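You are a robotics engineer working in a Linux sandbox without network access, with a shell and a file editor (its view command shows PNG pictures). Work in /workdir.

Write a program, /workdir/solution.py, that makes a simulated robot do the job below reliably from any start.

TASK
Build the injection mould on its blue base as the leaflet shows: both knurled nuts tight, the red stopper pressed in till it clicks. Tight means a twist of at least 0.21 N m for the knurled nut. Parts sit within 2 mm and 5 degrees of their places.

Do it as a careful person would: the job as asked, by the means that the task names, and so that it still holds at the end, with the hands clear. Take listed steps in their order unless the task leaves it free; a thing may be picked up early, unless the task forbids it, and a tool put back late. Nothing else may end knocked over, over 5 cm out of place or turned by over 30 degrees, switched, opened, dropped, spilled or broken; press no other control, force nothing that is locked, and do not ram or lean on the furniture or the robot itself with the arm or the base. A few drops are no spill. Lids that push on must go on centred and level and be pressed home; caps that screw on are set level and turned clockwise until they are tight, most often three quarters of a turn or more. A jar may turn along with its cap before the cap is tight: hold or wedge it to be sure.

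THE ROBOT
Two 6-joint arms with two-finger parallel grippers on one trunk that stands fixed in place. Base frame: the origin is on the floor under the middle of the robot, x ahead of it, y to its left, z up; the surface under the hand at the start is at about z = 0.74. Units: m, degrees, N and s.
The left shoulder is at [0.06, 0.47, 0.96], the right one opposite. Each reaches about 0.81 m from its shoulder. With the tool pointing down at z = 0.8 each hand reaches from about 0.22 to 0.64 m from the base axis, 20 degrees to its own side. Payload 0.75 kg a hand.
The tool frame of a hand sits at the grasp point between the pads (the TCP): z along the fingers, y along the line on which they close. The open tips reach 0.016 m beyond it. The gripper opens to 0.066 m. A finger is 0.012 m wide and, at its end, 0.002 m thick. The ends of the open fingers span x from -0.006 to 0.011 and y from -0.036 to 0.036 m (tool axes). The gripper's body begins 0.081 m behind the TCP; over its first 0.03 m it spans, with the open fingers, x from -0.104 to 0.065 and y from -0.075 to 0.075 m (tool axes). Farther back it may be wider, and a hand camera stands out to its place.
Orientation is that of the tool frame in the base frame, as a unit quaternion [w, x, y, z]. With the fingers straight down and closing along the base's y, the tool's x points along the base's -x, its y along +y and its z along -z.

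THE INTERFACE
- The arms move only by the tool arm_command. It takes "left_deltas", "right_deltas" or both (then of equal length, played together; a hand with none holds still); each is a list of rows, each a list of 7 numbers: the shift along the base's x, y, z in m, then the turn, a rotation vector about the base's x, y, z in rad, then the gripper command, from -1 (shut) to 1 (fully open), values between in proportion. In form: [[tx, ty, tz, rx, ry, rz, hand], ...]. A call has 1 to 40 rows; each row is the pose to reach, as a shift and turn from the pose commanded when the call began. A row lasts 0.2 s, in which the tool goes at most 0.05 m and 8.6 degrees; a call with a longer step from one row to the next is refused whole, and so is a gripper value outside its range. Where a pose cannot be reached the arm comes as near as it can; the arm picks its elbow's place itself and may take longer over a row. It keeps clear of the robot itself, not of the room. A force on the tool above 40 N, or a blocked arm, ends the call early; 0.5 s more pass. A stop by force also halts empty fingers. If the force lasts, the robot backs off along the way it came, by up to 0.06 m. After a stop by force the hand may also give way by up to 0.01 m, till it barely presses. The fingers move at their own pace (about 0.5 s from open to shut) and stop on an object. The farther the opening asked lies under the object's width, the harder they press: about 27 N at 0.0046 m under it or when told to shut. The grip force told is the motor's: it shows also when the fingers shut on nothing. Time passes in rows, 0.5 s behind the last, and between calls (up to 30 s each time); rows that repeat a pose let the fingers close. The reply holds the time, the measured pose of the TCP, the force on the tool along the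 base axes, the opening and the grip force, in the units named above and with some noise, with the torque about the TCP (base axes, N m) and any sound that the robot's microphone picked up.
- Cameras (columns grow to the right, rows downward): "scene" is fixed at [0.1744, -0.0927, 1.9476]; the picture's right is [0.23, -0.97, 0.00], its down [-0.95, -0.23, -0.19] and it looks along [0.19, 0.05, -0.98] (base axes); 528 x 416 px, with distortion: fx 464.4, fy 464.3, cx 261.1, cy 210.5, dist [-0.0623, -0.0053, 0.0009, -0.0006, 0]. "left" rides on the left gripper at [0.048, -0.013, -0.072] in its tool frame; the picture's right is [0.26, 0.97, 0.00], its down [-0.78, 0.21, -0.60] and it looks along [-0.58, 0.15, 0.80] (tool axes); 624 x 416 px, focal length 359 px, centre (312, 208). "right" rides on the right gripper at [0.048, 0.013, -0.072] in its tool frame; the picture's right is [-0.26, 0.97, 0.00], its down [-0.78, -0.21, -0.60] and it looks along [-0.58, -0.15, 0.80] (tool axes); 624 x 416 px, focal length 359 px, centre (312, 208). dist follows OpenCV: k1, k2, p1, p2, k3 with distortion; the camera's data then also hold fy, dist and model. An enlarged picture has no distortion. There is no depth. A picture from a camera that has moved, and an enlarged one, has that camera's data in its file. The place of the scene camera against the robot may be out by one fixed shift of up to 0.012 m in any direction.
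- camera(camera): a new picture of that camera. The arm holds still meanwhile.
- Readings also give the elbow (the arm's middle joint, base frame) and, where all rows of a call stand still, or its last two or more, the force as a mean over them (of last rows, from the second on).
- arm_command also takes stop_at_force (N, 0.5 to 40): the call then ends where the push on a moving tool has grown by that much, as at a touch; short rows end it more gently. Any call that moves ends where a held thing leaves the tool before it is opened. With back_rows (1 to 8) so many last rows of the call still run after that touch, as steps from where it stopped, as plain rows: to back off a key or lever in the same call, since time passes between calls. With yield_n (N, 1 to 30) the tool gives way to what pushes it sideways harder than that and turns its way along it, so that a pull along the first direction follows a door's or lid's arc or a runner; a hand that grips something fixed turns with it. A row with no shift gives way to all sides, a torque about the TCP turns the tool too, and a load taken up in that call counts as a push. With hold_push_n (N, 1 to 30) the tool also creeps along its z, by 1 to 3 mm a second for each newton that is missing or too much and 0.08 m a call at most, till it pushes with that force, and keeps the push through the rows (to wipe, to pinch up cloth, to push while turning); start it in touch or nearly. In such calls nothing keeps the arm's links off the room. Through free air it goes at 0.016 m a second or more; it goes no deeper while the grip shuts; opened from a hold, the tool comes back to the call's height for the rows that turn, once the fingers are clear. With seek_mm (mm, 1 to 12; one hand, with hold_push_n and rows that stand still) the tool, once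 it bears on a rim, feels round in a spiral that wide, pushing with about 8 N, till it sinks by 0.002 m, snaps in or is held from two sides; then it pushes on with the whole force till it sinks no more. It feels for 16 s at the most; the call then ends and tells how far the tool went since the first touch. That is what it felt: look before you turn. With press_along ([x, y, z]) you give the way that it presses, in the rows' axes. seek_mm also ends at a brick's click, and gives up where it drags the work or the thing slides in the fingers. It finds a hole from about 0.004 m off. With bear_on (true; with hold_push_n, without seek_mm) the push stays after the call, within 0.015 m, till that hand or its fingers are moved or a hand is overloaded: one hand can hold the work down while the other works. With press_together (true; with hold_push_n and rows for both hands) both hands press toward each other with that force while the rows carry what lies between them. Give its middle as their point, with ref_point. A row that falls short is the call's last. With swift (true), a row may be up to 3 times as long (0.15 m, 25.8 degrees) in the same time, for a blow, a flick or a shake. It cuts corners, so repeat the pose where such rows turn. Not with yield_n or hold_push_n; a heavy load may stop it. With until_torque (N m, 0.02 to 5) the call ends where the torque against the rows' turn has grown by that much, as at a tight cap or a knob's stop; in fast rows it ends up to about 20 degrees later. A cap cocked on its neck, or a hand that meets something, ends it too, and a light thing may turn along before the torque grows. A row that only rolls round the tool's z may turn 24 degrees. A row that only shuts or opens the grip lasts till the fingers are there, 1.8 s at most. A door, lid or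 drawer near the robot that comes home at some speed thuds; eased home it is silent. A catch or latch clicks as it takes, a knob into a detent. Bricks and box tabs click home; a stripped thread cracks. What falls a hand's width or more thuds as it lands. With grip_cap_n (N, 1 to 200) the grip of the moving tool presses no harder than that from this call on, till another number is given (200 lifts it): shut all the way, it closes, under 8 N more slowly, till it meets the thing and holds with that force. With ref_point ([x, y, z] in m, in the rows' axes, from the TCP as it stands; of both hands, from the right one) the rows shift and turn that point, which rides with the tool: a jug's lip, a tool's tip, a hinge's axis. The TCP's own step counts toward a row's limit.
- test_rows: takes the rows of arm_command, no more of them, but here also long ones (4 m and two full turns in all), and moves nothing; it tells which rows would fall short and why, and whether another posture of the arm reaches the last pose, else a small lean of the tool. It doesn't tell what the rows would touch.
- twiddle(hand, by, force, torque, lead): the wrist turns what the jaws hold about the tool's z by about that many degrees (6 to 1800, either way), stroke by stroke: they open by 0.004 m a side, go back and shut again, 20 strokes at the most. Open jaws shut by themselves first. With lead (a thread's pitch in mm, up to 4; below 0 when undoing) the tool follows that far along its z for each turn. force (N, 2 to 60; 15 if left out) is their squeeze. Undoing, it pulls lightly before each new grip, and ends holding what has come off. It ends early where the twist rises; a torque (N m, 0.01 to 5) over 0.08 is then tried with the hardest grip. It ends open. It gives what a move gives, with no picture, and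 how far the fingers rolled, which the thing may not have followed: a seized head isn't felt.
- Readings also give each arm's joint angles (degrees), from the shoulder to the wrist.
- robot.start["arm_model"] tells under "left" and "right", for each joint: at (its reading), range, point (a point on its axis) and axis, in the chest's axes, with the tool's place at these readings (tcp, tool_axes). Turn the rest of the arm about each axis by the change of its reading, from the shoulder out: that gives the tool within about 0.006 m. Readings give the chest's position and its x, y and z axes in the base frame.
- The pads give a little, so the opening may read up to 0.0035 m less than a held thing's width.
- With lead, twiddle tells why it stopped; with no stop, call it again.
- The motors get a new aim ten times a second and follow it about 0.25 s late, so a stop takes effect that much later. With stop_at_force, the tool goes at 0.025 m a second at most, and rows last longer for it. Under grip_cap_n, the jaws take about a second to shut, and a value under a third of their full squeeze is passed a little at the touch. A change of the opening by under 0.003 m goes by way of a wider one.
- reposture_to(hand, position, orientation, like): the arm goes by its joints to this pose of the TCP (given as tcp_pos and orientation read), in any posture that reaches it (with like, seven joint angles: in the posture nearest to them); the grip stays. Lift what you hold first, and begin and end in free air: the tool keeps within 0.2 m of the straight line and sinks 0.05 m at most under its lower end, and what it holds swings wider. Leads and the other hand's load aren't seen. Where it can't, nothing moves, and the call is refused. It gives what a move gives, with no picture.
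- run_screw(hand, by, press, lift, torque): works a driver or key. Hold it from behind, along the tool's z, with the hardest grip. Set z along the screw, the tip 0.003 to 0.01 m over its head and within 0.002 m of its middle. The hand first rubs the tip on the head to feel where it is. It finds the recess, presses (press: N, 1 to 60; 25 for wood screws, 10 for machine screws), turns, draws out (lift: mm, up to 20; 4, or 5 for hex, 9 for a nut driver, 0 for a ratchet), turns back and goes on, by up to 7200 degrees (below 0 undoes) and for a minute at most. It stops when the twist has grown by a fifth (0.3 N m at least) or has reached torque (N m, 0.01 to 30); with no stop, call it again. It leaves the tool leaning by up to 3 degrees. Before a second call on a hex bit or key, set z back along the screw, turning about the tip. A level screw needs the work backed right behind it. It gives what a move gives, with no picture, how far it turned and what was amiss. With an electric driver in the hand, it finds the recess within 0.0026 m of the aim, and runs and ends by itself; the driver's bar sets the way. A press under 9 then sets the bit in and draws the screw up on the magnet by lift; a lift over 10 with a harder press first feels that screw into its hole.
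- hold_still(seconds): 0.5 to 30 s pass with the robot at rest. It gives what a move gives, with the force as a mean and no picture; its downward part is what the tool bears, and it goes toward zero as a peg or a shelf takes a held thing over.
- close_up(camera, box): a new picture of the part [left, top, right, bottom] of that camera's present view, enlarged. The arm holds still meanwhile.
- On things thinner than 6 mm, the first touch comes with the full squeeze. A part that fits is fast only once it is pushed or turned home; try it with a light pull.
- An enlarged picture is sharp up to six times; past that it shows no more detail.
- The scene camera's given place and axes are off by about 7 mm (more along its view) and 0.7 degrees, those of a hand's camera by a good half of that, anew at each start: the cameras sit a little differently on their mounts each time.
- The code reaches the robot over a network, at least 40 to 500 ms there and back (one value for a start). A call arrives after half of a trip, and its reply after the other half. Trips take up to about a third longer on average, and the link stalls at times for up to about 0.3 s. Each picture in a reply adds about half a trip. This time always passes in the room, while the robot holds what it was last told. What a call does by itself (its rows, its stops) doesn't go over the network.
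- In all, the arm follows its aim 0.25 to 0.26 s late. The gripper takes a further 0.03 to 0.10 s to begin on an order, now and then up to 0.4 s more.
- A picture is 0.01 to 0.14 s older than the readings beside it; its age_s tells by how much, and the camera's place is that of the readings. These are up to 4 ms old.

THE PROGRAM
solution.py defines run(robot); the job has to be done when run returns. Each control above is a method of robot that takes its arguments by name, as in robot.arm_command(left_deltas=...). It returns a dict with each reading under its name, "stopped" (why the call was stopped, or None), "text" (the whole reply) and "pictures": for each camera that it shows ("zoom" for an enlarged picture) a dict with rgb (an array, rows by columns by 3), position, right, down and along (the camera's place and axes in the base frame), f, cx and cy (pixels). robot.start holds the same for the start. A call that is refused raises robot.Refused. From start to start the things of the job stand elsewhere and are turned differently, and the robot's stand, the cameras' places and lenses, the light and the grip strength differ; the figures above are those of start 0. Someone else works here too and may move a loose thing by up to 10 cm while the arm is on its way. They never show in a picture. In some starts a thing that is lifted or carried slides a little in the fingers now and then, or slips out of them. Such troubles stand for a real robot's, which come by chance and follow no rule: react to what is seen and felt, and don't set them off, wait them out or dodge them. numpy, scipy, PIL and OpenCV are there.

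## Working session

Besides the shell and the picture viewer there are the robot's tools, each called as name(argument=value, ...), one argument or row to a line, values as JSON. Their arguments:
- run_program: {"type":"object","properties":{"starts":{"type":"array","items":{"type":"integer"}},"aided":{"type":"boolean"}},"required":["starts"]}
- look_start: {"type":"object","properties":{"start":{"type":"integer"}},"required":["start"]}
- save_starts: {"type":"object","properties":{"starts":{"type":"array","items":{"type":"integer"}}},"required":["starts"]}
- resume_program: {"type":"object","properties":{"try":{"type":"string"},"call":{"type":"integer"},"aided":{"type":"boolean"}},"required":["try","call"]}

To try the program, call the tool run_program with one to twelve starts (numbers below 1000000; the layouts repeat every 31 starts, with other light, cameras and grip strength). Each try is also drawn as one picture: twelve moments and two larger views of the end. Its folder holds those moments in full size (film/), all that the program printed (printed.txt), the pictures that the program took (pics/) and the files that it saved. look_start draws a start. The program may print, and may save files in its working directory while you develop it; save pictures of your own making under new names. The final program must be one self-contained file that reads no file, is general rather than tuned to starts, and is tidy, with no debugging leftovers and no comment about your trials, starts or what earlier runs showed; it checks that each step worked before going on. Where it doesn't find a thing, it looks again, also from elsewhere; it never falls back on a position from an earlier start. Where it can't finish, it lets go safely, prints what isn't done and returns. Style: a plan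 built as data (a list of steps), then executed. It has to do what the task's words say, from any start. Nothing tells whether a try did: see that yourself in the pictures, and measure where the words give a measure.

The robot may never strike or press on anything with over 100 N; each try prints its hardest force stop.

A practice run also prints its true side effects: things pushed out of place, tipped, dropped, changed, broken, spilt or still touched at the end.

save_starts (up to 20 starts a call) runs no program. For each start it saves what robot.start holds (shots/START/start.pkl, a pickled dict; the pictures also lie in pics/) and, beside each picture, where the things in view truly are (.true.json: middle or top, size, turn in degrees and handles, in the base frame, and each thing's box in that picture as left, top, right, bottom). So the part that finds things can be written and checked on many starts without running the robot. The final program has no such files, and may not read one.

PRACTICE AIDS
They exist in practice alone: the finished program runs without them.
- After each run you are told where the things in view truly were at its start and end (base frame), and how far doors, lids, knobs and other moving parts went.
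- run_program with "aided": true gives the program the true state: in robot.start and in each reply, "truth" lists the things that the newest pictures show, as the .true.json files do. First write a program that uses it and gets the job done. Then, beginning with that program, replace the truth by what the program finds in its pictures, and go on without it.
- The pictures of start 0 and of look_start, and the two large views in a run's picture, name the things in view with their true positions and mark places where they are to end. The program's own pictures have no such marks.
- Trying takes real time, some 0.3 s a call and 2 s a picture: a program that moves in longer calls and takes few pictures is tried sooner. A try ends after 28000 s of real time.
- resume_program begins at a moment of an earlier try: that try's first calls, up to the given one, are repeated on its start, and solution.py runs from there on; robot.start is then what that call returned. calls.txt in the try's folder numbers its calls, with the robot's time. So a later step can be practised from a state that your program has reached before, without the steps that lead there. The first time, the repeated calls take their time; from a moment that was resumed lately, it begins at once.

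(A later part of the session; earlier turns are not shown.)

```bash
cd /workdir && cat src/a_geom.py src/b_shape.py src/c_view.py
```

```text
"""Builds the injection mould on its blue base with two arms, guided by their cameras."""
import itertools
from collections import namedtuple

import cv2
import numpy as np
from scipy.optimize import least_squares
from scipy.spatial import ConvexHull
from scipy.spatial.transform import Rotation

MM = 1e-3
DEG = np.pi / 180
X, Y, Z = np.eye(3)


# ---------------------------------------------------------------- rigid motions

def rot(vector):
    return cv2.Rodrigues(np.array(vector, float))[0]


def rotvec(matrix):
    sine = np.array([matrix[2, 1] - matrix[1, 2], matrix[0, 2] - matrix[2, 0], matrix[1, 0] - matrix[0, 1]]) / 2
    angle = np.arctan2(norm(sine), (matrix[0, 0] + matrix[1, 1] + matrix[2, 2] - 1) / 2)
    return unit(sine) * angle if angle < 3 else Rotation.from_matrix(matrix[:3, :3]).as_rotvec()


def pose(turn=None, place=(0, 0, 0)):
    frame = np.eye(4)
    if turn is not None:
        frame[:3, :3] = turn
    frame[:3, 3] = place
    return frame


def shift(place):
    return pose(None, place)


def inv(frame):
    return pose(frame[:3, :3].T, -frame[:3, :3].T @ frame[:3, 3])


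def carry(frame, points):
    return np.asarray(points, float) @ frame[:3, :3].T + frame[:3, 3]


def nudge(frame, step):
    """The frame shifted by step[:3] and turned about its own origin by step[3:]."""
    return pose(rot(step[3:]) @ frame[:3, :3], frame[:3, 3] + step[:3])


def gap(frame, other):
    """The step that nudges other onto frame."""
    return np.r_[frame[:3, 3] - other[:3, 3], rotvec(frame[:3, :3] @ other[:3, :3].T)]


def about(point, vector):
    turn = rot(vector)
    return pose(turn, point - turn @ point)


def norm(vector):
    return float(np.linalg.norm(vector))


def unit(vector):
    return np.asarray(vector, float) / max(norm(vector), 1e-12)


def skew(v):
    return np.array([[0, -v[2], v[1]], [v[2], 0, -v[0]], [-v[1], v[0], 0]])


def heading(vector):
    return float(np.arctan2(vector[1], vector[0]))


def towards(angle):
    return np.array([np.cos(angle), np.sin(angle), 0])


def wrap(angle, period=2 * np.pi):
    return (angle + period / 2) % period - period / 2


def angle_between(a, b):
    return float(np.arccos(np.clip(unit(a) @ unit(b), -1, 1)))


def swing(a, b):
    """The shortest rotation vector that takes direction a to direction b."""
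    return unit(np.cross(a, b)) * angle_between(a, b)


def stiffness(*spreads):
    """The information matrix of a pose known to so many mm along and degrees about x, y and z."""
    return np.diag(1 / (np.array(spreads) * np.repeat([MM, DEG], 3)) ** 2)


# ---------------------------------------------------------------- shapes

PLAIN, PRINTED, FINE, COARSE = range(4)  # a chamfer shows as two fine edges from nearby, as one coarse edge from afar


class Shape:
    """Edges and solids of a thing in its own frame; the builders take millimetres."""

    def __init__(self):
        self.edges = np.zeros((0, 14))  # point, tangent, both face normals, length, style
        self.hulls = []                 # corners, face planes
        self.rods = []                  # x, y, radius, bottom, top

    def _add(self, points, tangents, first, second, length, style=PLAIN):
        columns = [np.broadcast_to(c, points.shape) for c in (points, tangents, first, second)]
        extra = np.tile([length * MM, style], (len(points), 1))
        self.edges = np.vstack([self.edges, np.hstack([columns[0] * MM, *columns[1:], extra])])
        return self

    def line(self, a, b, first=Z, second=Z, style=PLAIN):
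        a, b = np.array(a, float), np.array(b, float)
        count = int(np.clip(norm(b - a) / (5 if style == PRINTED else 2.5), 4, 40))
        along = (np.arange(count)[:, None] + 1) / (count + 1)
        return self._add(a + along * (b - a), unit(b - a), first, second, norm(b - a) / count, style)

    def circle(self, x, y, radius, z, first=(0, 1), second=(0, 1), style=PLAIN):
        """The faces that meet at the circle have normals (outward, upward)."""
        count = int(np.clip(radius * (2 if style == PRINTED else 5), 16, 56))
        out = spokes(count)
        return self._add([x, y, z] + radius * out, np.cross(Z, out), first[0] * out + first[1] * Z,
                         second[0] * out + second[1] * Z, 2 * np.pi * radius / count, style)

    def hull(self, corners):
        corners = np.array(corners, float) * MM
        self.hulls.append((corners, np.unique(ConvexHull(corners).equations.round(7), axis=0)))
        return self

    def block(self, length, width, height, at=(0, 0, 0)):
        half = np.array([length, width, height]) / 2
        centre, axes = at + half * Z, np.eye(3)
        for k, i, j in ((0, 1, 2), (1, 2, 0), (2, 0, 1)):
            for a, b in itertools.product((-1, 1), repeat=2):
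                middle = centre + half * (a * axes[i] + b * axes[j])
                self.line(middle - half * axes[k], middle + half * axes[k], a * axes[i], b * axes[j])
        return self.hull(centre + half * list(itertools.product((-1, 1), repeat=3)))

    def holes(self, places, diameter, top=None, bottom=None, chamfer=0):
        for (x, y), (z, way) in itertools.product(places, ((top, 1), (bottom, -1))):
            rims = ((0, 1, FINE), (1, 0, FINE), (0.3, 0.5, COARSE)) if chamfer else ((0, 0, PLAIN),)
            for wider, deeper, style in rims if z is not None else ():
                self.circle(x, y, diameter / 2 + wider * chamfer, z - way * deeper * chamfer, (0, way), (0, way), style)
        return self

    def rod(self, diameter, bottom, top, chamfers=(0, 0), places=((0, 0),)):
        """An upright cylinder; an end whose chamfer is None shows no edge."""
        radius = diameter / 2
        for x, y in places:
            for z, way, chamfer in ((bottom, -1, chamfers[0]), (top, 1, chamfers[1])):
                if chamfer:
                    self.circle(x, y, radius, z - way * chamfer, (1, 0), (0.7, 0.7 * way), FINE)
                    self.circle(x, y, radius - chamfer, z, (0, way), (0.7, 0.7 * way), FINE)
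                if chamfer is not None:
                    self.circle(x, y, radius - 0.3 * chamfer, z - 0.4 * way * chamfer, (1, 0), (0, way), COARSE if chamfer else PLAIN)
            self.rods.append(np.array([x, y, radius, bottom + (chamfers[0] or 0), top - (chamfers[1] or 0)]) * MM)
        return self

    def print_on(self, at, frames, rings):
        for x, y, a, b in frames:
            for side in (-1, 1):
                self.line(np.add(at, (x - a / 2, y + side * b / 2, 0)), np.add(at, (x + a / 2, y + side * b / 2, 0)), style=PRINTED)
                self.line(np.add(at, (x + side * a / 2, y - b / 2, 0)), np.add(at, (x + side * a / 2, y + b / 2, 0)), style=PRINTED)
        for x, y, diameter in rings:
            self.circle(at[0] + x, at[1] + y, diameter / 2, at[2], style=PRINTED)
        return self

    def join(self, other, frame):
        """Adds another shape that stands upright at that pose."""
        turn, e = frame[:3, :3], other.edges
        turned = (e[:, 3:12].reshape(-1, 3) @ turn.T).reshape(-1, 9)
        self.edges = np.vstack([self.edges, np.c_[carry(frame, e[:, :3]), turned, e[:, 12:]]])
        self.hulls += [(carry(frame, corners), planes @ inv(frame)) for corners, planes in other.hulls]
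        self.rods += [np.r_[carry(frame, (x, y, 0))[:2], radius, np.add(ends, frame[2, 3])] for x, y, radius, *ends in other.rods]
        return self

    def solids(self):
        """The corner points of each solid."""
        return [corners for corners, _ in self.hulls] + [
            np.vstack([[x, y, z] + radius * spokes(16) for z in (bottom, top)]) for x, y, radius, bottom, top in self.rods]

    def skin(self):
        """Points along the edges and all over the cylinders."""
        rings = [[x, y, z] + radius * spokes(24) for x, y, radius, bottom, top in self.rods for z in np.arange(bottom, top, 4 * MM)]
        return np.vstack([self.edges[self.edges[:, 13] != COARSE, :3], *self.solids(), *rings])

    def hides(self, points, eye, grow=-0.25 * MM):
        """Which of the points the solids cover for an eye; all in this shape's frame."""
        ray = eye - points
        ray[np.abs(ray) < 1e-9] = 1e-9
        hidden = np.zeros(len(points), bool)
        for _, planes in self.hulls:
            rate = planes[:, :3] @ ray.T
            cross = (grow - planes[:, 3:] - planes[:, :3] @ points.T) / rate
            hidden |= np.where(rate < 0, cross, 0).max(0, initial=0) < np.where(rate > 0, cross, 1).min(0, initial=1)
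        if self.rods:
            x, y, radius, bottom, top = np.array(self.rods).T[:, :, None]
            x, y, flat = points[:, 0] - x, points[:, 1] - y, (ray[:, :2] ** 2).sum(1)
            middle = -(x * ray[:, 0] + y * ray[:, 1]) / flat
            square = middle ** 2 - (x ** 2 + y ** 2 - (radius + grow) ** 2) / flat
            half = np.sqrt(np.maximum(square, 0))
            a, b = (bottom - grow - points[:, 2]) / ray[:, 2], (top + grow - points[:, 2]) / ray[:, 2]
            enter = np.maximum(np.maximum(middle - half, np.minimum(a, b)), 0)
            hidden |= ((square > 0) & (enter < np.minimum(np.minimum(middle + half, np.maximum(a, b)), 1))).any(0)
        return hidden

    def outline(self, eye, nearby):
        """Rows of point, tangent, length and style for the edges that face an eye in this frame."""
        e = self.edges[self.edges[:, 13] != (COARSE if nearby else FINE)]
        sight = eye - e[:, :3]
        sight /= np.linalg.norm(sight, axis=1)[:, None]
        facing = np.maximum((sight * e[:, 6:9]).sum(1), (sight * e[:, 9:12]).sum(1)) > 0.05
        rows = [e[facing][:, [0, 1, 2, 3, 4, 5, 12, 13]]]
        for x, y, radius, bottom, top in self.rods:
            off = eye[:2] - [x, y]
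            if norm(off) > 1.3 * radius:
                count = int(np.clip((top - bottom) / (1.5 * MM), 3, 24))
                for side in (-1, 1):
                    way = heading(off) + side * np.arccos(radius / norm(off))
                    row = np.tile([x + radius * np.cos(way), y + radius * np.sin(way), 0, 0, 0, -side,
                                   (top - bottom) / count, 0], (count, 1))
                    row[:, 2] = bottom + (top - bottom) * (np.arange(count) + 0.5) / count
                    rows.append(row)
        return np.vstack(rows)


def spokes(count):
    angles = np.arange(count) * 2 * np.pi / count
    return np.c_[np.cos(angles), np.sin(angles), 0 * angles]


def pair(x, y=0):
    return sorted({(a * x, b * y) for a in (-1, 1) for b in (-1, 1)})


# ---------------------------------------------------------------- pictures and edge fitting

class View:
    """A picture, the pose of its camera, and the fingers that stand before the lens."""

    def __init__(self, picture, frame, fingers=Shape(), mount=np.eye(4), backdrop=None):
        self.rgb = np.ascontiguousarray(picture["rgb"], np.uint8)
        self.focal = float(picture["f"])
        self.centre = np.array([picture["cx"], picture["cy"]]) - 0.5
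        self.size = np.array(self.rgb.shape[1::-1])
        self.frame, self.fingers, self.mount, self.backdrop, self.masks = frame, fingers, mount, backdrop, {}
        self.tone = cv2.GaussianBlur(self.rgb.astype(np.float32) + 25, (0, 0), 0.7)
        self.free = 1 - cv2.dilate(self.silhouette(fingers, frame @ inv(mount)), np.ones((9, 9), np.uint8))

    @property
    def eye(self):
        return self.frame[:3, 3]

    def pixels(self, points):
        local = carry(inv(self.frame), points)
        return self.centre + self.focal * local[..., :2] / np.maximum(local[..., 2:], 1e-4)

    def rays(self, pixels):
        flat = (np.asarray(pixels, float) - self.centre) / self.focal
        return np.concatenate([flat, np.ones(flat.shape[:-1] + (1,))], -1) @ self.frame[:3, :3].T

    def on_level(self, pixels, z):
        rays = self.rays(pixels)
        return self.eye + rays * (z - self.eye[2]) / np.minimum(rays[..., 2:], -1e-3)

    def holds(self, pixels, border=3):
        return np.all((pixels >= border) & (pixels < self.size - 1 - border), -1)

    def silhouette(self, shape, frame):
        mask = np.zeros(self.rgb.shape[:2], np.uint8)
        for corners in shape.solids():
            corners = carry(frame, corners)
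            depths = (corners - self.eye) @ self.frame[:3, 2] - 0.012
            front, back = depths > 0, depths <= 0
            if front.any():
                share = (depths[front, None] / (depths[front, None] - depths[back]))[..., None]
                cuts = corners[front, None] * (1 - share) + corners[back] * share
                fill(mask, self.pixels(np.vstack([corners[front], cuts.reshape(-1, 3)])), 1)
        return mask

    def sample(self, image, pixels):
        pixels = pixels.astype(np.float32)
        return cv2.remap(image, pixels[..., 0], pixels[..., 1], cv2.INTER_LINEAR, borderMode=cv2.BORDER_REPLICATE)


def fill(image, points, value):
    """Paints the convex hull of the points."""
    points = np.round(np.clip(points, -2e4, 2e4) * 8).astype(np.int32)
    return cv2.fillConvexPoly(image, cv2.convexHull(points), value, shift=3)


def camera_frame(picture):
    axes = np.array([picture["right"], picture["down"], picture["along"]], float).T
    return pose(Rotation.from_matrix(axes).as_matrix(), picture["position"])


class Trace:
    """The edges of a shape at some pose as a view should show them, and what it shows across each."""

    def __init__(self, view, shape, frame, screens=()):
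        eye = carry(inv(frame), view.eye)
        rows = shape.outline(eye, view.focal * MM > 2.8 * norm(eye))
        rows = rows[view.holds(view.pixels(carry(frame, rows[:, :3])))]
        for other, place in ((view.fingers, view.frame @ inv(view.mount)), *screens):
            rows = rows[~other.hides(carry(inv(place) @ frame, rows[:, :3]), carry(inv(place), view.eye), 0.8 * MM)]
        rows = rows[~shape.hides(rows[:, :3], eye)]
        points = carry(frame, rows[:, :3])
        self.view, self.local, self.printed = view, rows[:, :3], rows[:, 7] == PRINTED
        self.pixels = view.pixels(points)
        run = (view.pixels(carry(frame, rows[:, :3] + 1e-4 * rows[:, 3:6])) - self.pixels) / 1e-4
        speed = np.maximum(np.linalg.norm(run, axis=1), 1e-6)
        self.along = run / speed[:, None]
        self.across = self.along[:, ::-1] * [-1, 1]
        self.weight = np.minimum(speed * rows[:, 6] / 5, 1)

    def strengths(self, reach):
        """The edge at each whole pixel from -reach to reach across the outline: as it is, and against the brightness."""
        steps = np.arange(-reach - 3, reach + 4)[None, :, None]
        grid = self.pixels[:, None] + steps * self.across[:, None]
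        before, tone, after = (self.view.sample(self.view.tone, grid + k * self.along[:, None]) for k in (-1.3, 0, 1.3))
        tone = (before + tone + after) / 3
        step, slant, red = tone[:, 4:-2] - tone[:, 2:-4], (after - before)[:, 3:-3], tone[..., 0]
        step, slant = np.einsum("ijk,ijk->ij", step, step), np.einsum("ijk,ijk->ij", slant, slant)
        ridge = np.maximum(red[:, 3:-3] - (red[:, 6:] + red[:, :-6]) / 2, 0) ** 2
        plain = np.where(self.printed[:, None], ridge, step)
        return np.sqrt(plain), np.sqrt(np.maximum(plain - 1.5 * slant, 0)) * 3 / (tone[:, 3:-3] @ np.ones(3, np.float32))

    def search(self, reach):
        """Keeps the places and merits of the edges that lie within reach across the outline."""
        plain, relative = self.strengths(reach + 1)
        left, middle, right, relative = plain[:, :-2], plain[:, 1:-1], plain[:, 2:], relative[:, 1:-1]
        peak = (middle >= left) & (middle > right) & (relative > 0.045)
        self.offsets = np.arange(-reach, reach + 1) + (right - left) / np.maximum(4 * middle - 2 * left - 2 * right, 1e-6) * peak
        nearby = cv2.dilate(relative, np.ones((1, 9), np.uint8))
        self.merits = peak * relative ** 2 / (relative ** 2 + 0.09 ** 2 + (0.3 * nearby) ** 2)

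    def misses(self, frame, width):
        """For each point the way in pixels to its likeliest edge, and how far that is to be trusted."""
        moved = ((self.view.pixels(carry(frame, self.local)) - self.pixels) * self.across).sum(1)
        ways = self.offsets - moved[:, None]
        trust = self.merits / (1 + (ways / width) ** 2) ** 2
        best = np.arange(len(ways)), trust.argmax(1)
        return ways[best], trust[best]

    def slopes(self, frame):
        """Pixels across the outline for each component of a nudge of the shape."""
        view = self.view
        points = carry(frame, self.local)
        local = carry(inv(view.frame), points)
        push = np.c_[self.across, -(self.across * local[:, :2]).sum(1) / local[:, 2]] * view.focal / local[:, 2:]
        push = push @ view.frame[:3, :3].T
        return np.c_[push, np.cross(points - frame[:3, 3], push)]


Fit = namedtuple("Fit", "frame score support information")


def fit(shape, start, views, prior, expected=None, screens=(), reaches=(10, 5, 3)):
    """Pulls a shape onto the edges in the views, tied to the expected pose with the prior information."""
    expected = start if expected is None else expected
    frame, result = start, Fit(start, 0.0, 0.0, np.zeros((6, 6)))
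    for reach in reaches:
        traces = [t for t in (Trace(v, shape, frame, screens) for v in views) if len(t.pixels) > 5]
        if not traces:
            return Fit(frame, 0.0, 0.0, np.zeros((6, 6)))
        for trace in traces:
            trace.search(reach)
        for width in reach * np.array([1.0, 0.7, 0.5, 0.4]):
            information, pull = np.zeros((6, 6)), np.zeros(6)
            for trace in traces:
                ways, trust = trace.misses(frame, width)
                slopes = trace.slopes(frame)
                weighted = slopes.T * trust * trace.weight / (0.8 * width) ** 2
                information += weighted @ slopes
                pull += weighted @ ways
            frame = nudge(frame, np.linalg.solve(information + prior, pull - prior @ gap(frame, expected)))
        support = sum((t.misses(frame, 2.0)[1] * t.weight).sum() for t in traces)
        result = Fit(frame, support / (sum(t.weight.sum() for t in traces) + 2), support, information)
    return result


def slides(shape, frame, view, reach, screens=(), count=1):
    """The shifts square to the line of sight, within reach pixels, that lay most of the outline on edges."""
    trace = Trace(view, shape, frame, screens)
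    if len(trace.pixels) < 6:
        return [np.zeros(3)]
    stride = max(1, int(reach / 14))
    span = int(reach * 1.42) + 2
    strength = trace.strengths(span)[1]
    merit = (strength ** 2 / (strength ** 2 + 0.15 ** 2)).astype(np.float32)
    merit = cv2.blur(cv2.dilate(merit, np.ones((1, 2 * stride + 1), np.uint8)), (2 * stride + 1, 1))
    steps = np.arange(-int(reach), int(reach) + 1, stride)
    moves = np.stack(np.meshgrid(steps, steps), -1).reshape(-1, 2)
    index = np.round(trace.across @ moves.T).astype(int) + span
    scores = trace.weight @ np.take_along_axis(merit, index, 1)
    depth = np.mean(carry(inv(view.frame) @ frame, trace.local)[:, 2])
    found = []
    for _ in range(count):
        move = moves[scores.argmax()]
        found.append(view.frame[:3, :2] @ move * depth / view.focal)
        scores[np.linalg.norm(moves - move, axis=1) < 4 * stride + 2] = -1
    return found


def locate(shape, guess, view, prior, spread, screens=(), count=2):
    """The best fit of a shape that lies within about spread (m) of the guess."""
    reach = min(90, spread * view.focal / norm(guess[:3, 3] - view.eye))
    fits = [fit(shape, shift(way) @ guess, [view], prior, guess, screens, (14, 8, 4, 3))
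            for way in slides(shape, guess, view, reach, screens, count)]
    return max(fits, key=lambda f: f.score)
```

```bash
cd /workdir && cat src/d_kin.py src/e_bench.py src/e_parts.py src/f_calib.py
```

```text
# ---------------------------------------------------------------- the arm's geometry

DOWN = np.diag([-1.0, 1.0, -1.0])

# Cross sections of a finger from its tip backward: z, least and greatest x, inner and outer y (mm, tool axes).
FINGER = np.array([(16, -2.6, 7.5, 0, 2.1), (-30, -22, 17.5, 4, 22), (-40, -27, 26, 5, 26), (-54, -29, 26, 6, 29)])


def finger_section(row, width, side):
    z, back, front, inner, outer = row
    return np.array([(x, side * (width / 2 / MM + y), z) for x, y in ((back, inner), (front, inner), (front, outer), (back, outer))])


def finger_solids(width):
    shape = Shape()
    for side, k in itertools.product((-1, 1), (slice(0, 2), slice(1, 4))):
        shape.hull(np.vstack([finger_section(row, width, side) for row in FINGER[k]]))
    return shape


def finger_edges(width):
    shape = Shape()
    for side in (-1, 1):
        tip = np.array([2.5, side * width / 2 / MM, 16])
        near, far = tip + [4.93, side * 2.05, 0], tip - 4.93 * X
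        shape.line(near, near + [10.65, side * 20.7, -50], X, -X).line(far, far + [-17.05, side * 4.65, -50], X, -X)
        shape.line(tip + 4.93 * X, far, X, -X)
    return shape


def hand_turn(yaw, lean=0.0):
    """Fingers down, the camera behind them as seen along yaw; a positive lean swings the tips forward."""
    return rot(Z * yaw) @ rot(-Y * lean) @ DOWN


class Linkage:
    """An arm with a waist, a shoulder, an elbow and a ball wrist, and how far it truly lies off its readings."""

    SPREADS = np.r_[[4 * DEG] * 6, [0.5 * DEG] * 3]  # joint offsets; give of shoulder, elbow and wrist per N m

    def __init__(self, model, chest):
        points, axes, at = np.array(model["point"]) + chest, np.array(model["axis"]), np.array(model["at"]) * DEG
        self.side = np.sign(axes[0, 2])
        self.shoulder = points[1]
        self.upper, self.fore = norm(points[3] - points[1]), norm(points[5] - points[3])
        self.hand = norm(np.array(model["tcp"]) + chest - points[5])
        self.crook = np.arctan2((points[3] - points[1]) @ towards(self.side * at[0]), points[3, 2] - points[1, 2]) - at[1]
        self.limits = np.delete(np.array(model["range"]), 2, 0) * DEG
        self.errors = np.zeros(9)

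    def chain(self, q):
        """The tool's pose, and a point on and the direction of each joint's axis."""
        waist = rot(Z * q[0])
        elbow = self.shoulder + self.upper * waist @ [np.sin(q[1] + self.crook), 0, np.cos(q[1] + self.crook)]
        fore = waist @ rot(Y * (q[1] + q[2])) @ rot(Z * q[3])
        wrist = elbow + self.fore * fore[:, 2]
        tool = fore @ rot(Y * q[4]) @ rot(Z * q[5])
        return (pose(tool, wrist + self.hand * tool[:, 2]),
                np.array([self.shoulder, self.shoulder, elbow, wrist, wrist, wrist]),
                np.array([Z, waist[:, 1], waist[:, 1], fore[:, 2], fore[:, 1], tool[:, 2]]))

    def tool(self, q):
        return self.chain(q)[0]

    def jacobian(self, q, point=None):
        tool, points, axes = self.chain(q)
        return np.vstack([np.cross(axes, (tool[:3, 3] if point is None else point) - points).T, axes.T])

    def slack(self, tools):
        """How much farther the arm could stretch at these poses."""
        return self.upper + self.fore - np.linalg.norm(tools[..., :3, 3] - self.hand * tools[..., :3, 2] - self.shoulder, axis=-1)

    def angles(self, tools):
        """The joint angles, elbow up and wrist bent forward, for one pose or an array of them."""
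        x, y, z = np.moveaxis(tools[..., :3, 3] - self.hand * tools[..., :3, 2] - self.shoulder, -1, 0)
        bend = np.arccos(np.clip((x * x + y * y + z * z - self.upper ** 2 - self.fore ** 2) / (2 * self.upper * self.fore), -1, 1))
        lift = np.arctan2(np.hypot(x, y), z) - np.arctan2(self.fore * np.sin(bend), self.upper + self.fore * np.cos(bend))
        waist = np.arctan2(y, x)
        c, s, cp, sp = (f(a)[..., None] for a in (waist, lift + bend) for f in (np.cos, np.sin))
        out, left, up = c * tools[..., 0, :3] + s * tools[..., 1, :3], c * tools[..., 1, :3] - s * tools[..., 0, :3], tools[..., 2, :3]
        under, ahead = cp * out - sp * up, sp * out + cp * up
        return np.stack([waist, lift - self.crook, bend + self.crook, np.arctan2(left[..., 2], under[..., 2]),
                         np.arccos(np.clip(ahead[..., 2], -1, 1)), np.arctan2(ahead[..., 1], -ahead[..., 0])], -1)

    def torques(self, q, load=0.0):
        """What the weight of the links and of a load (kg) puts on each joint."""
        tool, points, axes = self.chain(q)
        masses = ((0.8, (points[1] + points[2]) / 2, 2), (0.75, (points[2] + points[3]) / 2, 3),
                  (0.8, carry(tool, [-0.02, 0, -0.115]), 6), (load, tool[:3, 3], 6))
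        levers = np.c_[axes[:, 1], -axes[:, 0]]
        return 9.8 * sum(mass * ((centre - points)[:, :2] * levers).sum(1) * (np.arange(6) < joints) for mass, centre, joints in masses)

    def bent(self, q, load=0.0):
        """How far each joint truly is from its reading."""
        return self.errors[:6] + self.errors[[6, 6, 7, 8, 8, 8]] * self.torques(q, load)

    def read(self, reply, hand):
        """The joint angles that agree best with both the joint and the pose readings."""
        q = np.delete(reply[hand + "_joint angles"], 2) * DEG * [self.side, 1, 1, self.side, 1, self.side]
        tool = pose(Rotation.from_quat(np.roll(reply[hand + "_orientation"], -1)).as_matrix(), reply[hand + "_tcp_pos"])
        weighted = self.jacobian(q).T @ stiffness(0.08, 0.08, 0.08, 0.05, 0.05, 0.05)
        return q + np.linalg.solve(weighted @ self.jacobian(q) + np.eye(6) / (0.03 * DEG) ** 2, weighted @ gap(tool, self.tool(q)))


# ---------------------------------------------------------------- the bench

TABLE = 0.74
TRAY = np.array([329, 289.3, 8])
TRAY_OFFSET = 275
PIN_SOCKETS = ((-24.3, 370), (-24.3, 310))

# Both trays, with their print and their holders, in a frame on the table midway between them.
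TRAYS = (
    Shape().block(*TRAY, (0, TRAY_OFFSET, 0))
    .print_on((0.7, TRAY_OFFSET, 8),
              [(-100, 70, 56, 92), (-100, -65, 56, 92), (110, -50, 62, 148), (3, -40, 62, 32), (3, -105, 62, 32)],
              [(-25, 95, 28), (-25, 35, 28), (35, 95, 20), (35, 35, 20), (85, 100, 28), (138, 100, 28)])
    .rod(22.4, 8, 21, places=PIN_SOCKETS).rod(6, 8, 19, places=[(35.7, 370), (35.7, 310)]),
    Shape().block(*TRAY, (0, -TRAY_OFFSET, 0))
    .print_on((0.7, -TRAY_OFFSET, 8), [(-95, 50, 62, 148), (110, 50, 62, 148)],
              [(5, 100, 24), (5, 40, 24), (5, -25, 30), (35, -95, 50), (115, -95, 22), (-45, -95, 34), (-110, -95, 34)])
    .rod(10, 8, 17, places=[(5.7, -175), (5.7, -235)]).rod(19, 8, 19.5, places=[(5.7, -300)])
    .rod(15, 8, 20, places=[(115.7, -370)]),
)


def leaflet_shape():
    up, face = rot(Y * 28 * DEG) @ Z * 297, -rot(Y * 28 * DEG) @ X
    left, right = np.array([0, 210, 3]), np.array([0, -210, 3])
    shape = Shape().line(left, right, face, face).line(left, left + up, face, face).line(right, right + up, face, face)
    return shape.hull([corner + way for corner in (left, right) for way in (-3 * Z, up, up * X)])


LEAFLET = leaflet_shape()


def off_trays(points):
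    """How far points in the bench's frame lie outside the trays' outlines; below zero on a tray."""
    beyond = np.abs(np.stack([points[..., 0], np.abs(points[..., 1]) - TRAY_OFFSET * MM], -1)) - TRAY[:2] / 2 * MM
    return np.linalg.norm(np.maximum(beyond, 0), axis=-1) + np.minimum(beyond.max(-1), 0)


def on_table(points, margin=0.0):
    """Whether points in the bench's frame lie at least that far in from the table's edges."""
    x, y = points[..., 0], points[..., 1]
    return (x > margin - 0.209) & (y > margin - 0.495) & (y - x < 0.697 - 1.42 * margin) & (x < 0.45 - margin)


# ---------------------------------------------------------------- the parts

class Kind:
    """A kind of part. Its frame lies in its middle, with x along the mould and z up."""

    def __init__(self, name, paint, shape, reversible=False):
        self.name, self.paint, self.reversible, self.round = name, paint, reversible, not shape.hulls
        heights = shape.edges[:, 2]
        self.shape = Shape().join(shape, shift(-Z * (heights.min() + heights.max()) / 2))
        self.points = self.shape.skin()
        self.size = np.ptp(self.points, axis=0)
        spins = [rot(Z * angle * DEG) for angle in range(0, 360, 15 if self.round else 180)]
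        self.spins = np.array([pose(turn) for turn in spins])

    def resting(self, turn, place):
        """The pose with that turn in which the part's lowest point is level with the place."""
        return pose(turn, place - Z * (self.points @ turn[2]).min())


def tube(outer, inner, height, chamfer, inner_chamfer):
    return Shape().rod(outer, 0, height, (chamfer, chamfer)).holes(MIDDLE, inner, height, 0, inner_chamfer)


MIDDLE = pair(0)
BASE = Kind("mould base", "blue", Shape().block(179.6, 99, 14.7, (0, 0, 1.3)).rod(11.8, 16, 104.5, (None, None), pair(58))
            .rod(7.6, 107, 125.7, (None, 0.9), pair(58)).rod(5.9, 16, 58, (None, 0.9), pair(34))
            .rod(5.9, 16, 25.8, (None, 0.9), pair(58, 19)))
SPACER = Kind("spacer block", "black", Shape().block(26, 56, 43).holes(MIDDLE, 13, 43, 0).holes(pair(0, 19), 7.5, 43, 0), True)
EJECTOR = Kind("ejector plate", "red", Shape().block(86, 50, 10).holes(pair(34), 7.5, 10, 0).holes(pair(17), 13.2, 10))
PIN = Kind("ejector pin", "steel", Shape().rod(12, 0, 4, (0.6, 0)).rod(6, 4, 63, (None, 1)))
RETAINER = Kind("retainer plate", "yellow", Shape().block(86, 50, 9).holes(pair(34) + pair(17), 7, 9, 0), True)
SPRING = Kind("return spring", "green", Shape().rod(13.6, 0.7, 22.3).holes(MIDDLE, 8.5, 22.3, 0.7), True)
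CORE = Kind("core plate", "steel", Shape().block(142, 56, 16).holes(pair(58), 12.8, 16, 0).holes(pair(17), 23, 16)
            .holes(pair(17), 7, None, 0))
INSERT = Kind("core insert", "orange", tube(22, 7, 18, 1.2, 1), True)
CAVITY = Kind("cavity plate", "steel", Shape().block(142, 56, 20).holes(pair(58), 18.8, 20, 0).holes(MIDDLE, 10.8, 20)
              .holes(pair(17), 23, None, 0))
BUSH = Kind("guide bush", "yellow", tube(17.6, 12.6, 31, 1, 0), True)
TOP = Kind("top plate", "blue", Shape().block(142, 56, 12).holes(pair(58), 19, 12, 0).holes(MIDDLE, 11, 12, 0), True)
NUT = Kind("knurled nut", "steel", tube(27.8, 8.6, 14, 1, 0.6), True)
SPRUE = Kind("sprue bush", "steel", Shape().rod(9.6, 0, 19, (1, None)).rod(24, 19, 32, (0, 1)).holes(MIDDLE, 5.4, 32, None, 1))
RING = Kind("locating ring", "black", tube(44, 24.8, 10, 1, 1), True)
STOPPER = Kind("dust stopper", "red", Shape().rod(5, 0, 7.2, (0.8, None)).rod(15.6, 7.2, 20, (0.9, 0.9)))
KINDS = (BASE, CORE, CAVITY, TOP, EJECTOR, RETAINER, SPACER, RING, INSERT, BUSH, STOPPER, SPRING, NUT, SPRUE, PIN)


# ---------------------------------------------------------------- calibration

Shot = namedtuple("Shot", "picture q width")


class Sight:
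    """Where an arm's tool and camera truly are at given joint readings."""

    def __init__(self, start, hand):
        self.linkage = Linkage(start["arm_model"][hand], start["chest position"])
        self.mount = inv(self.linkage.tool(self.linkage.read(start, hand))) @ camera_frame(start["pictures"][hand])
        self.backdrop = None  # the table's colour in this camera, and the trays

    def tool(self, q, load=0.0):
        return self.linkage.tool(q + self.linkage.bent(q, load))

    def readings_for(self, tool, load=0.0):
        true = self.linkage.angles(tool)
        return true - self.linkage.bent(true - self.linkage.errors[:6], load)

    def view(self, shot, load=0.0):
        return View(shot.picture, self.tool(shot.q, load) @ self.mount, finger_solids(shot.width), self.mount, self.backdrop)

    def find_fingers(self, shots):
        """Places the camera on the hand by the outline of the open fingers."""
        edges, prior = finger_edges(shots[0].width), stiffness(6, 6, 6, 0.35, 0.35, 0.35)
        brightest = np.max([shot.picture["rgb"] for shot in shots], 0)
        backdrop = View(dict(shots[0].picture, rgb=np.clip(brightest, 70, 130)), self.mount)
        guesses = [shift(depth * MM * self.mount[:3, 2]) for depth in range(-16, 17, 4)]
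        rough = max((locate(edges, guess, backdrop, prior, 0.015) for guess in guesses), key=lambda f: f.score)
        found = fit(edges, rough.frame, [View(shot.picture, self.mount) for shot in shots], prior, np.eye(4), reaches=(5, 3, 3))
        self.mount = inv(found.frame) @ self.mount
        return found.score > 0.6


def tray_and_table_rays(view, count=120):
    """Rays in the camera's frame through some pixels of tray green, and through some of plain light grey."""
    tone = np.log(cv2.blur(view.tone, (7, 7)))
    green = tone[..., 1] - (tone[..., 0] + tone[..., 2]) / 2
    tray = (tone[..., 1] - tone[..., 0] > 0.18) & (tone[..., 1] - tone[..., 2] > 0.04)
    plain = (np.abs(green) < 0.07) & (tone[..., 1] > np.log(115)) & (cv2.morphologyEx(tone[..., 1], cv2.MORPH_GRADIENT, np.ones((25, 25))) < 0.1)
    found = [np.argwhere(mask & (view.free > 0))[:, ::-1] for mask in (tray, plain)]
    return [view.rays(pixels[::max(199, len(pixels) // count)]) @ view.frame[:3, :3] for pixels in found]


Bench = namedtuple("Bench", "frame trays pins")


def calibrate(sights, shots):
    """Finds the bench, and the errors of both arms, from their pictures of the trays. Gives None if it cannot."""
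    if not all([sight.find_fingers(own) for sight, own in zip(sights, shots)]):
        return None
    taken = [(sight, shot) for sight, own in zip(sights, shots) for shot in own]
    mounts = [sight.mount for sight in sights]
    spreads = np.r_[0.2, 0.2, 2 * DEG, 2 * MM, 2 * MM, 0.2 * DEG, np.tile(np.r_[Linkage.SPREADS, [0.4 * MM] * 3, [0.2 * DEG] * 3], 2)]

    def adopt(values):
        """Takes the values on; gives the poses of the bench and both trays, and of each picture's camera."""
        values = values * spreads
        for sight, mount, own in zip(sights, mounts, values[6:].reshape(2, -1)):
            sight.linkage.errors, sight.mount = own[:9], pose(rot(own[12:]), own[9:12]) @ mount
        return ([pose(rot(Z * yaw), (0.5 + x, y, TABLE)) for x, y, yaw in values[:3] + np.outer((0, 1, -1), values[3:6])],
                [sight.tool(shot.q) @ sight.mount for sight, shot in taken])

    def colour_misfit(values):
        frames, cameras = adopt(values)
        misfit = [values]
        for camera, rays in zip(inv(frames[0]) @ cameras, samples):
            for way, own in zip((1, -1), rays):
                own = own @ camera[:3, :3].T
                off = way * off_trays(camera[:3, 3] + own * (TRAY[2] * MM - camera[2, 3]) / np.minimum(own[:, 2:], -0.1))
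                misfit.append(np.sqrt(np.log1p((np.maximum(off, 0) / scale) ** 2)))
        return np.concatenate(misfit)

    def edge_misfit(values):
        frames, cameras = adopt(values)
        misfit = [values]
        for picture, tray, seen, weights in sightings:
            off = weights @ gap(inv(cameras[picture]) @ frames[1 + tray] @ seen, np.eye(4))
            misfit.append(off / (1 + off @ off / 30) ** 0.4)
        return np.concatenate(misfit)

    samples = [tray_and_table_rays(sight.view(shot)) for sight, shot in taken]
    values = np.zeros(len(spreads))
    for scale in (0.05, 0.012, 0.004):
        values = least_squares(colour_misfit, values, max_nfev=12).x
    for reaches in ((16, 10, 6, 4, 3), (8, 5, 3)):
        frames = adopt(values)[0]
        sightings = [(picture, tray, *seen) for picture, (sight, shot) in enumerate(taken) for tray in (0, 1)
                     if (seen := camera_by(TRAYS[tray], frames[1 + tray], sight.view(shot), reaches))]
        values = least_squares(edge_misfit, values, max_nfev=15).x
    misfit = np.linalg.norm(edge_misfit(values)[len(values):].reshape(-1, 6), axis=1)
    note("calibration", (values * spreads)[:6] / np.tile([MM, MM, DEG], 2), *[s.linkage.errors / DEG for s in sights], misfit.round(0))
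    agreeing = [taken[sighting[0]][0] for sighting, off in zip(sightings, misfit) if off < 4]
    if min(agreeing.count(sight) for sight in sights) < 5:
        return None
    bench, left, right = adopt(values)[0]
    trays = Shape().join(TRAYS[0], left).join(TRAYS[1], right)
    for sight, own in zip(sights, shots):
        sight.backdrop = table_colour([sight.view(shot) for shot in own], bench), trays
    return Bench(bench, trays, carry(left, np.c_[PIN_SOCKETS, [TRAY[2]] * 2] * MM))


def camera_by(shape, frame, view, reaches):
    """The camera's pose against a shape as the picture shows it, and weights for a misfit in its own axes."""
    found = fit(shape, frame, [view], stiffness(8, 8, 8, 2, 2, 2), reaches=reaches)
    if found.score < 0.45 or found.support < 30:
        return None
    turn = view.frame[:3, :3]
    change = np.block([[turn, skew(view.eye - found.frame[:3, 3]) @ turn], [np.zeros((3, 3)), turn]])
    spread = np.linalg.inv(change.T @ found.information @ change + 1e-3 * np.eye(6)) + np.linalg.inv(stiffness(0.4, 0.4, 0.4, 0.08, 0.08, 0.08))
    return inv(found.frame) @ view.frame, np.linalg.cholesky(np.linalg.inv(spread)).T


def anchored(view, bench):
    """The view, its camera set right by what it shows of the trays."""
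    around = shift(view.eye)
    found = fit(Shape().join(bench.trays, inv(around)), around, [view], stiffness(1, 1, 1, 0.2, 0.2, 0.2), reaches=(8, 4, 3))
    if found.score > 0.45 and found.support > 30:
        view.frame = around @ inv(found.frame) @ view.frame
    return view


def table_colour(views, bench):
    samples = []
    for view in views:
        pixels = np.argwhere(view.free[::8, ::8] > 0)[:, ::-1] * 8
        points = carry(inv(bench), view.on_level(pixels, TABLE))
        bare = pixels[on_table(points, 0.01) & (off_trays(points) > 0.01) & (points[:, 0] < 0.21)]
        samples.append(view.tone[bare[:, 1], bare[:, 0]])
    return np.median(np.vstack(samples), 0)


def find_leaflet(views, bench):
    guesses = [bench @ shift((0.23, y, 0)) for y in np.arange(-0.11, 0.09, 0.02)]
    return max((fit(LEAFLET, guess, views, stiffness(15, 15, 0.5, 0.1, 0.5, 3), reaches=(16, 8, 4)) for guess in guesses),
               key=lambda f: f.score).frame
```

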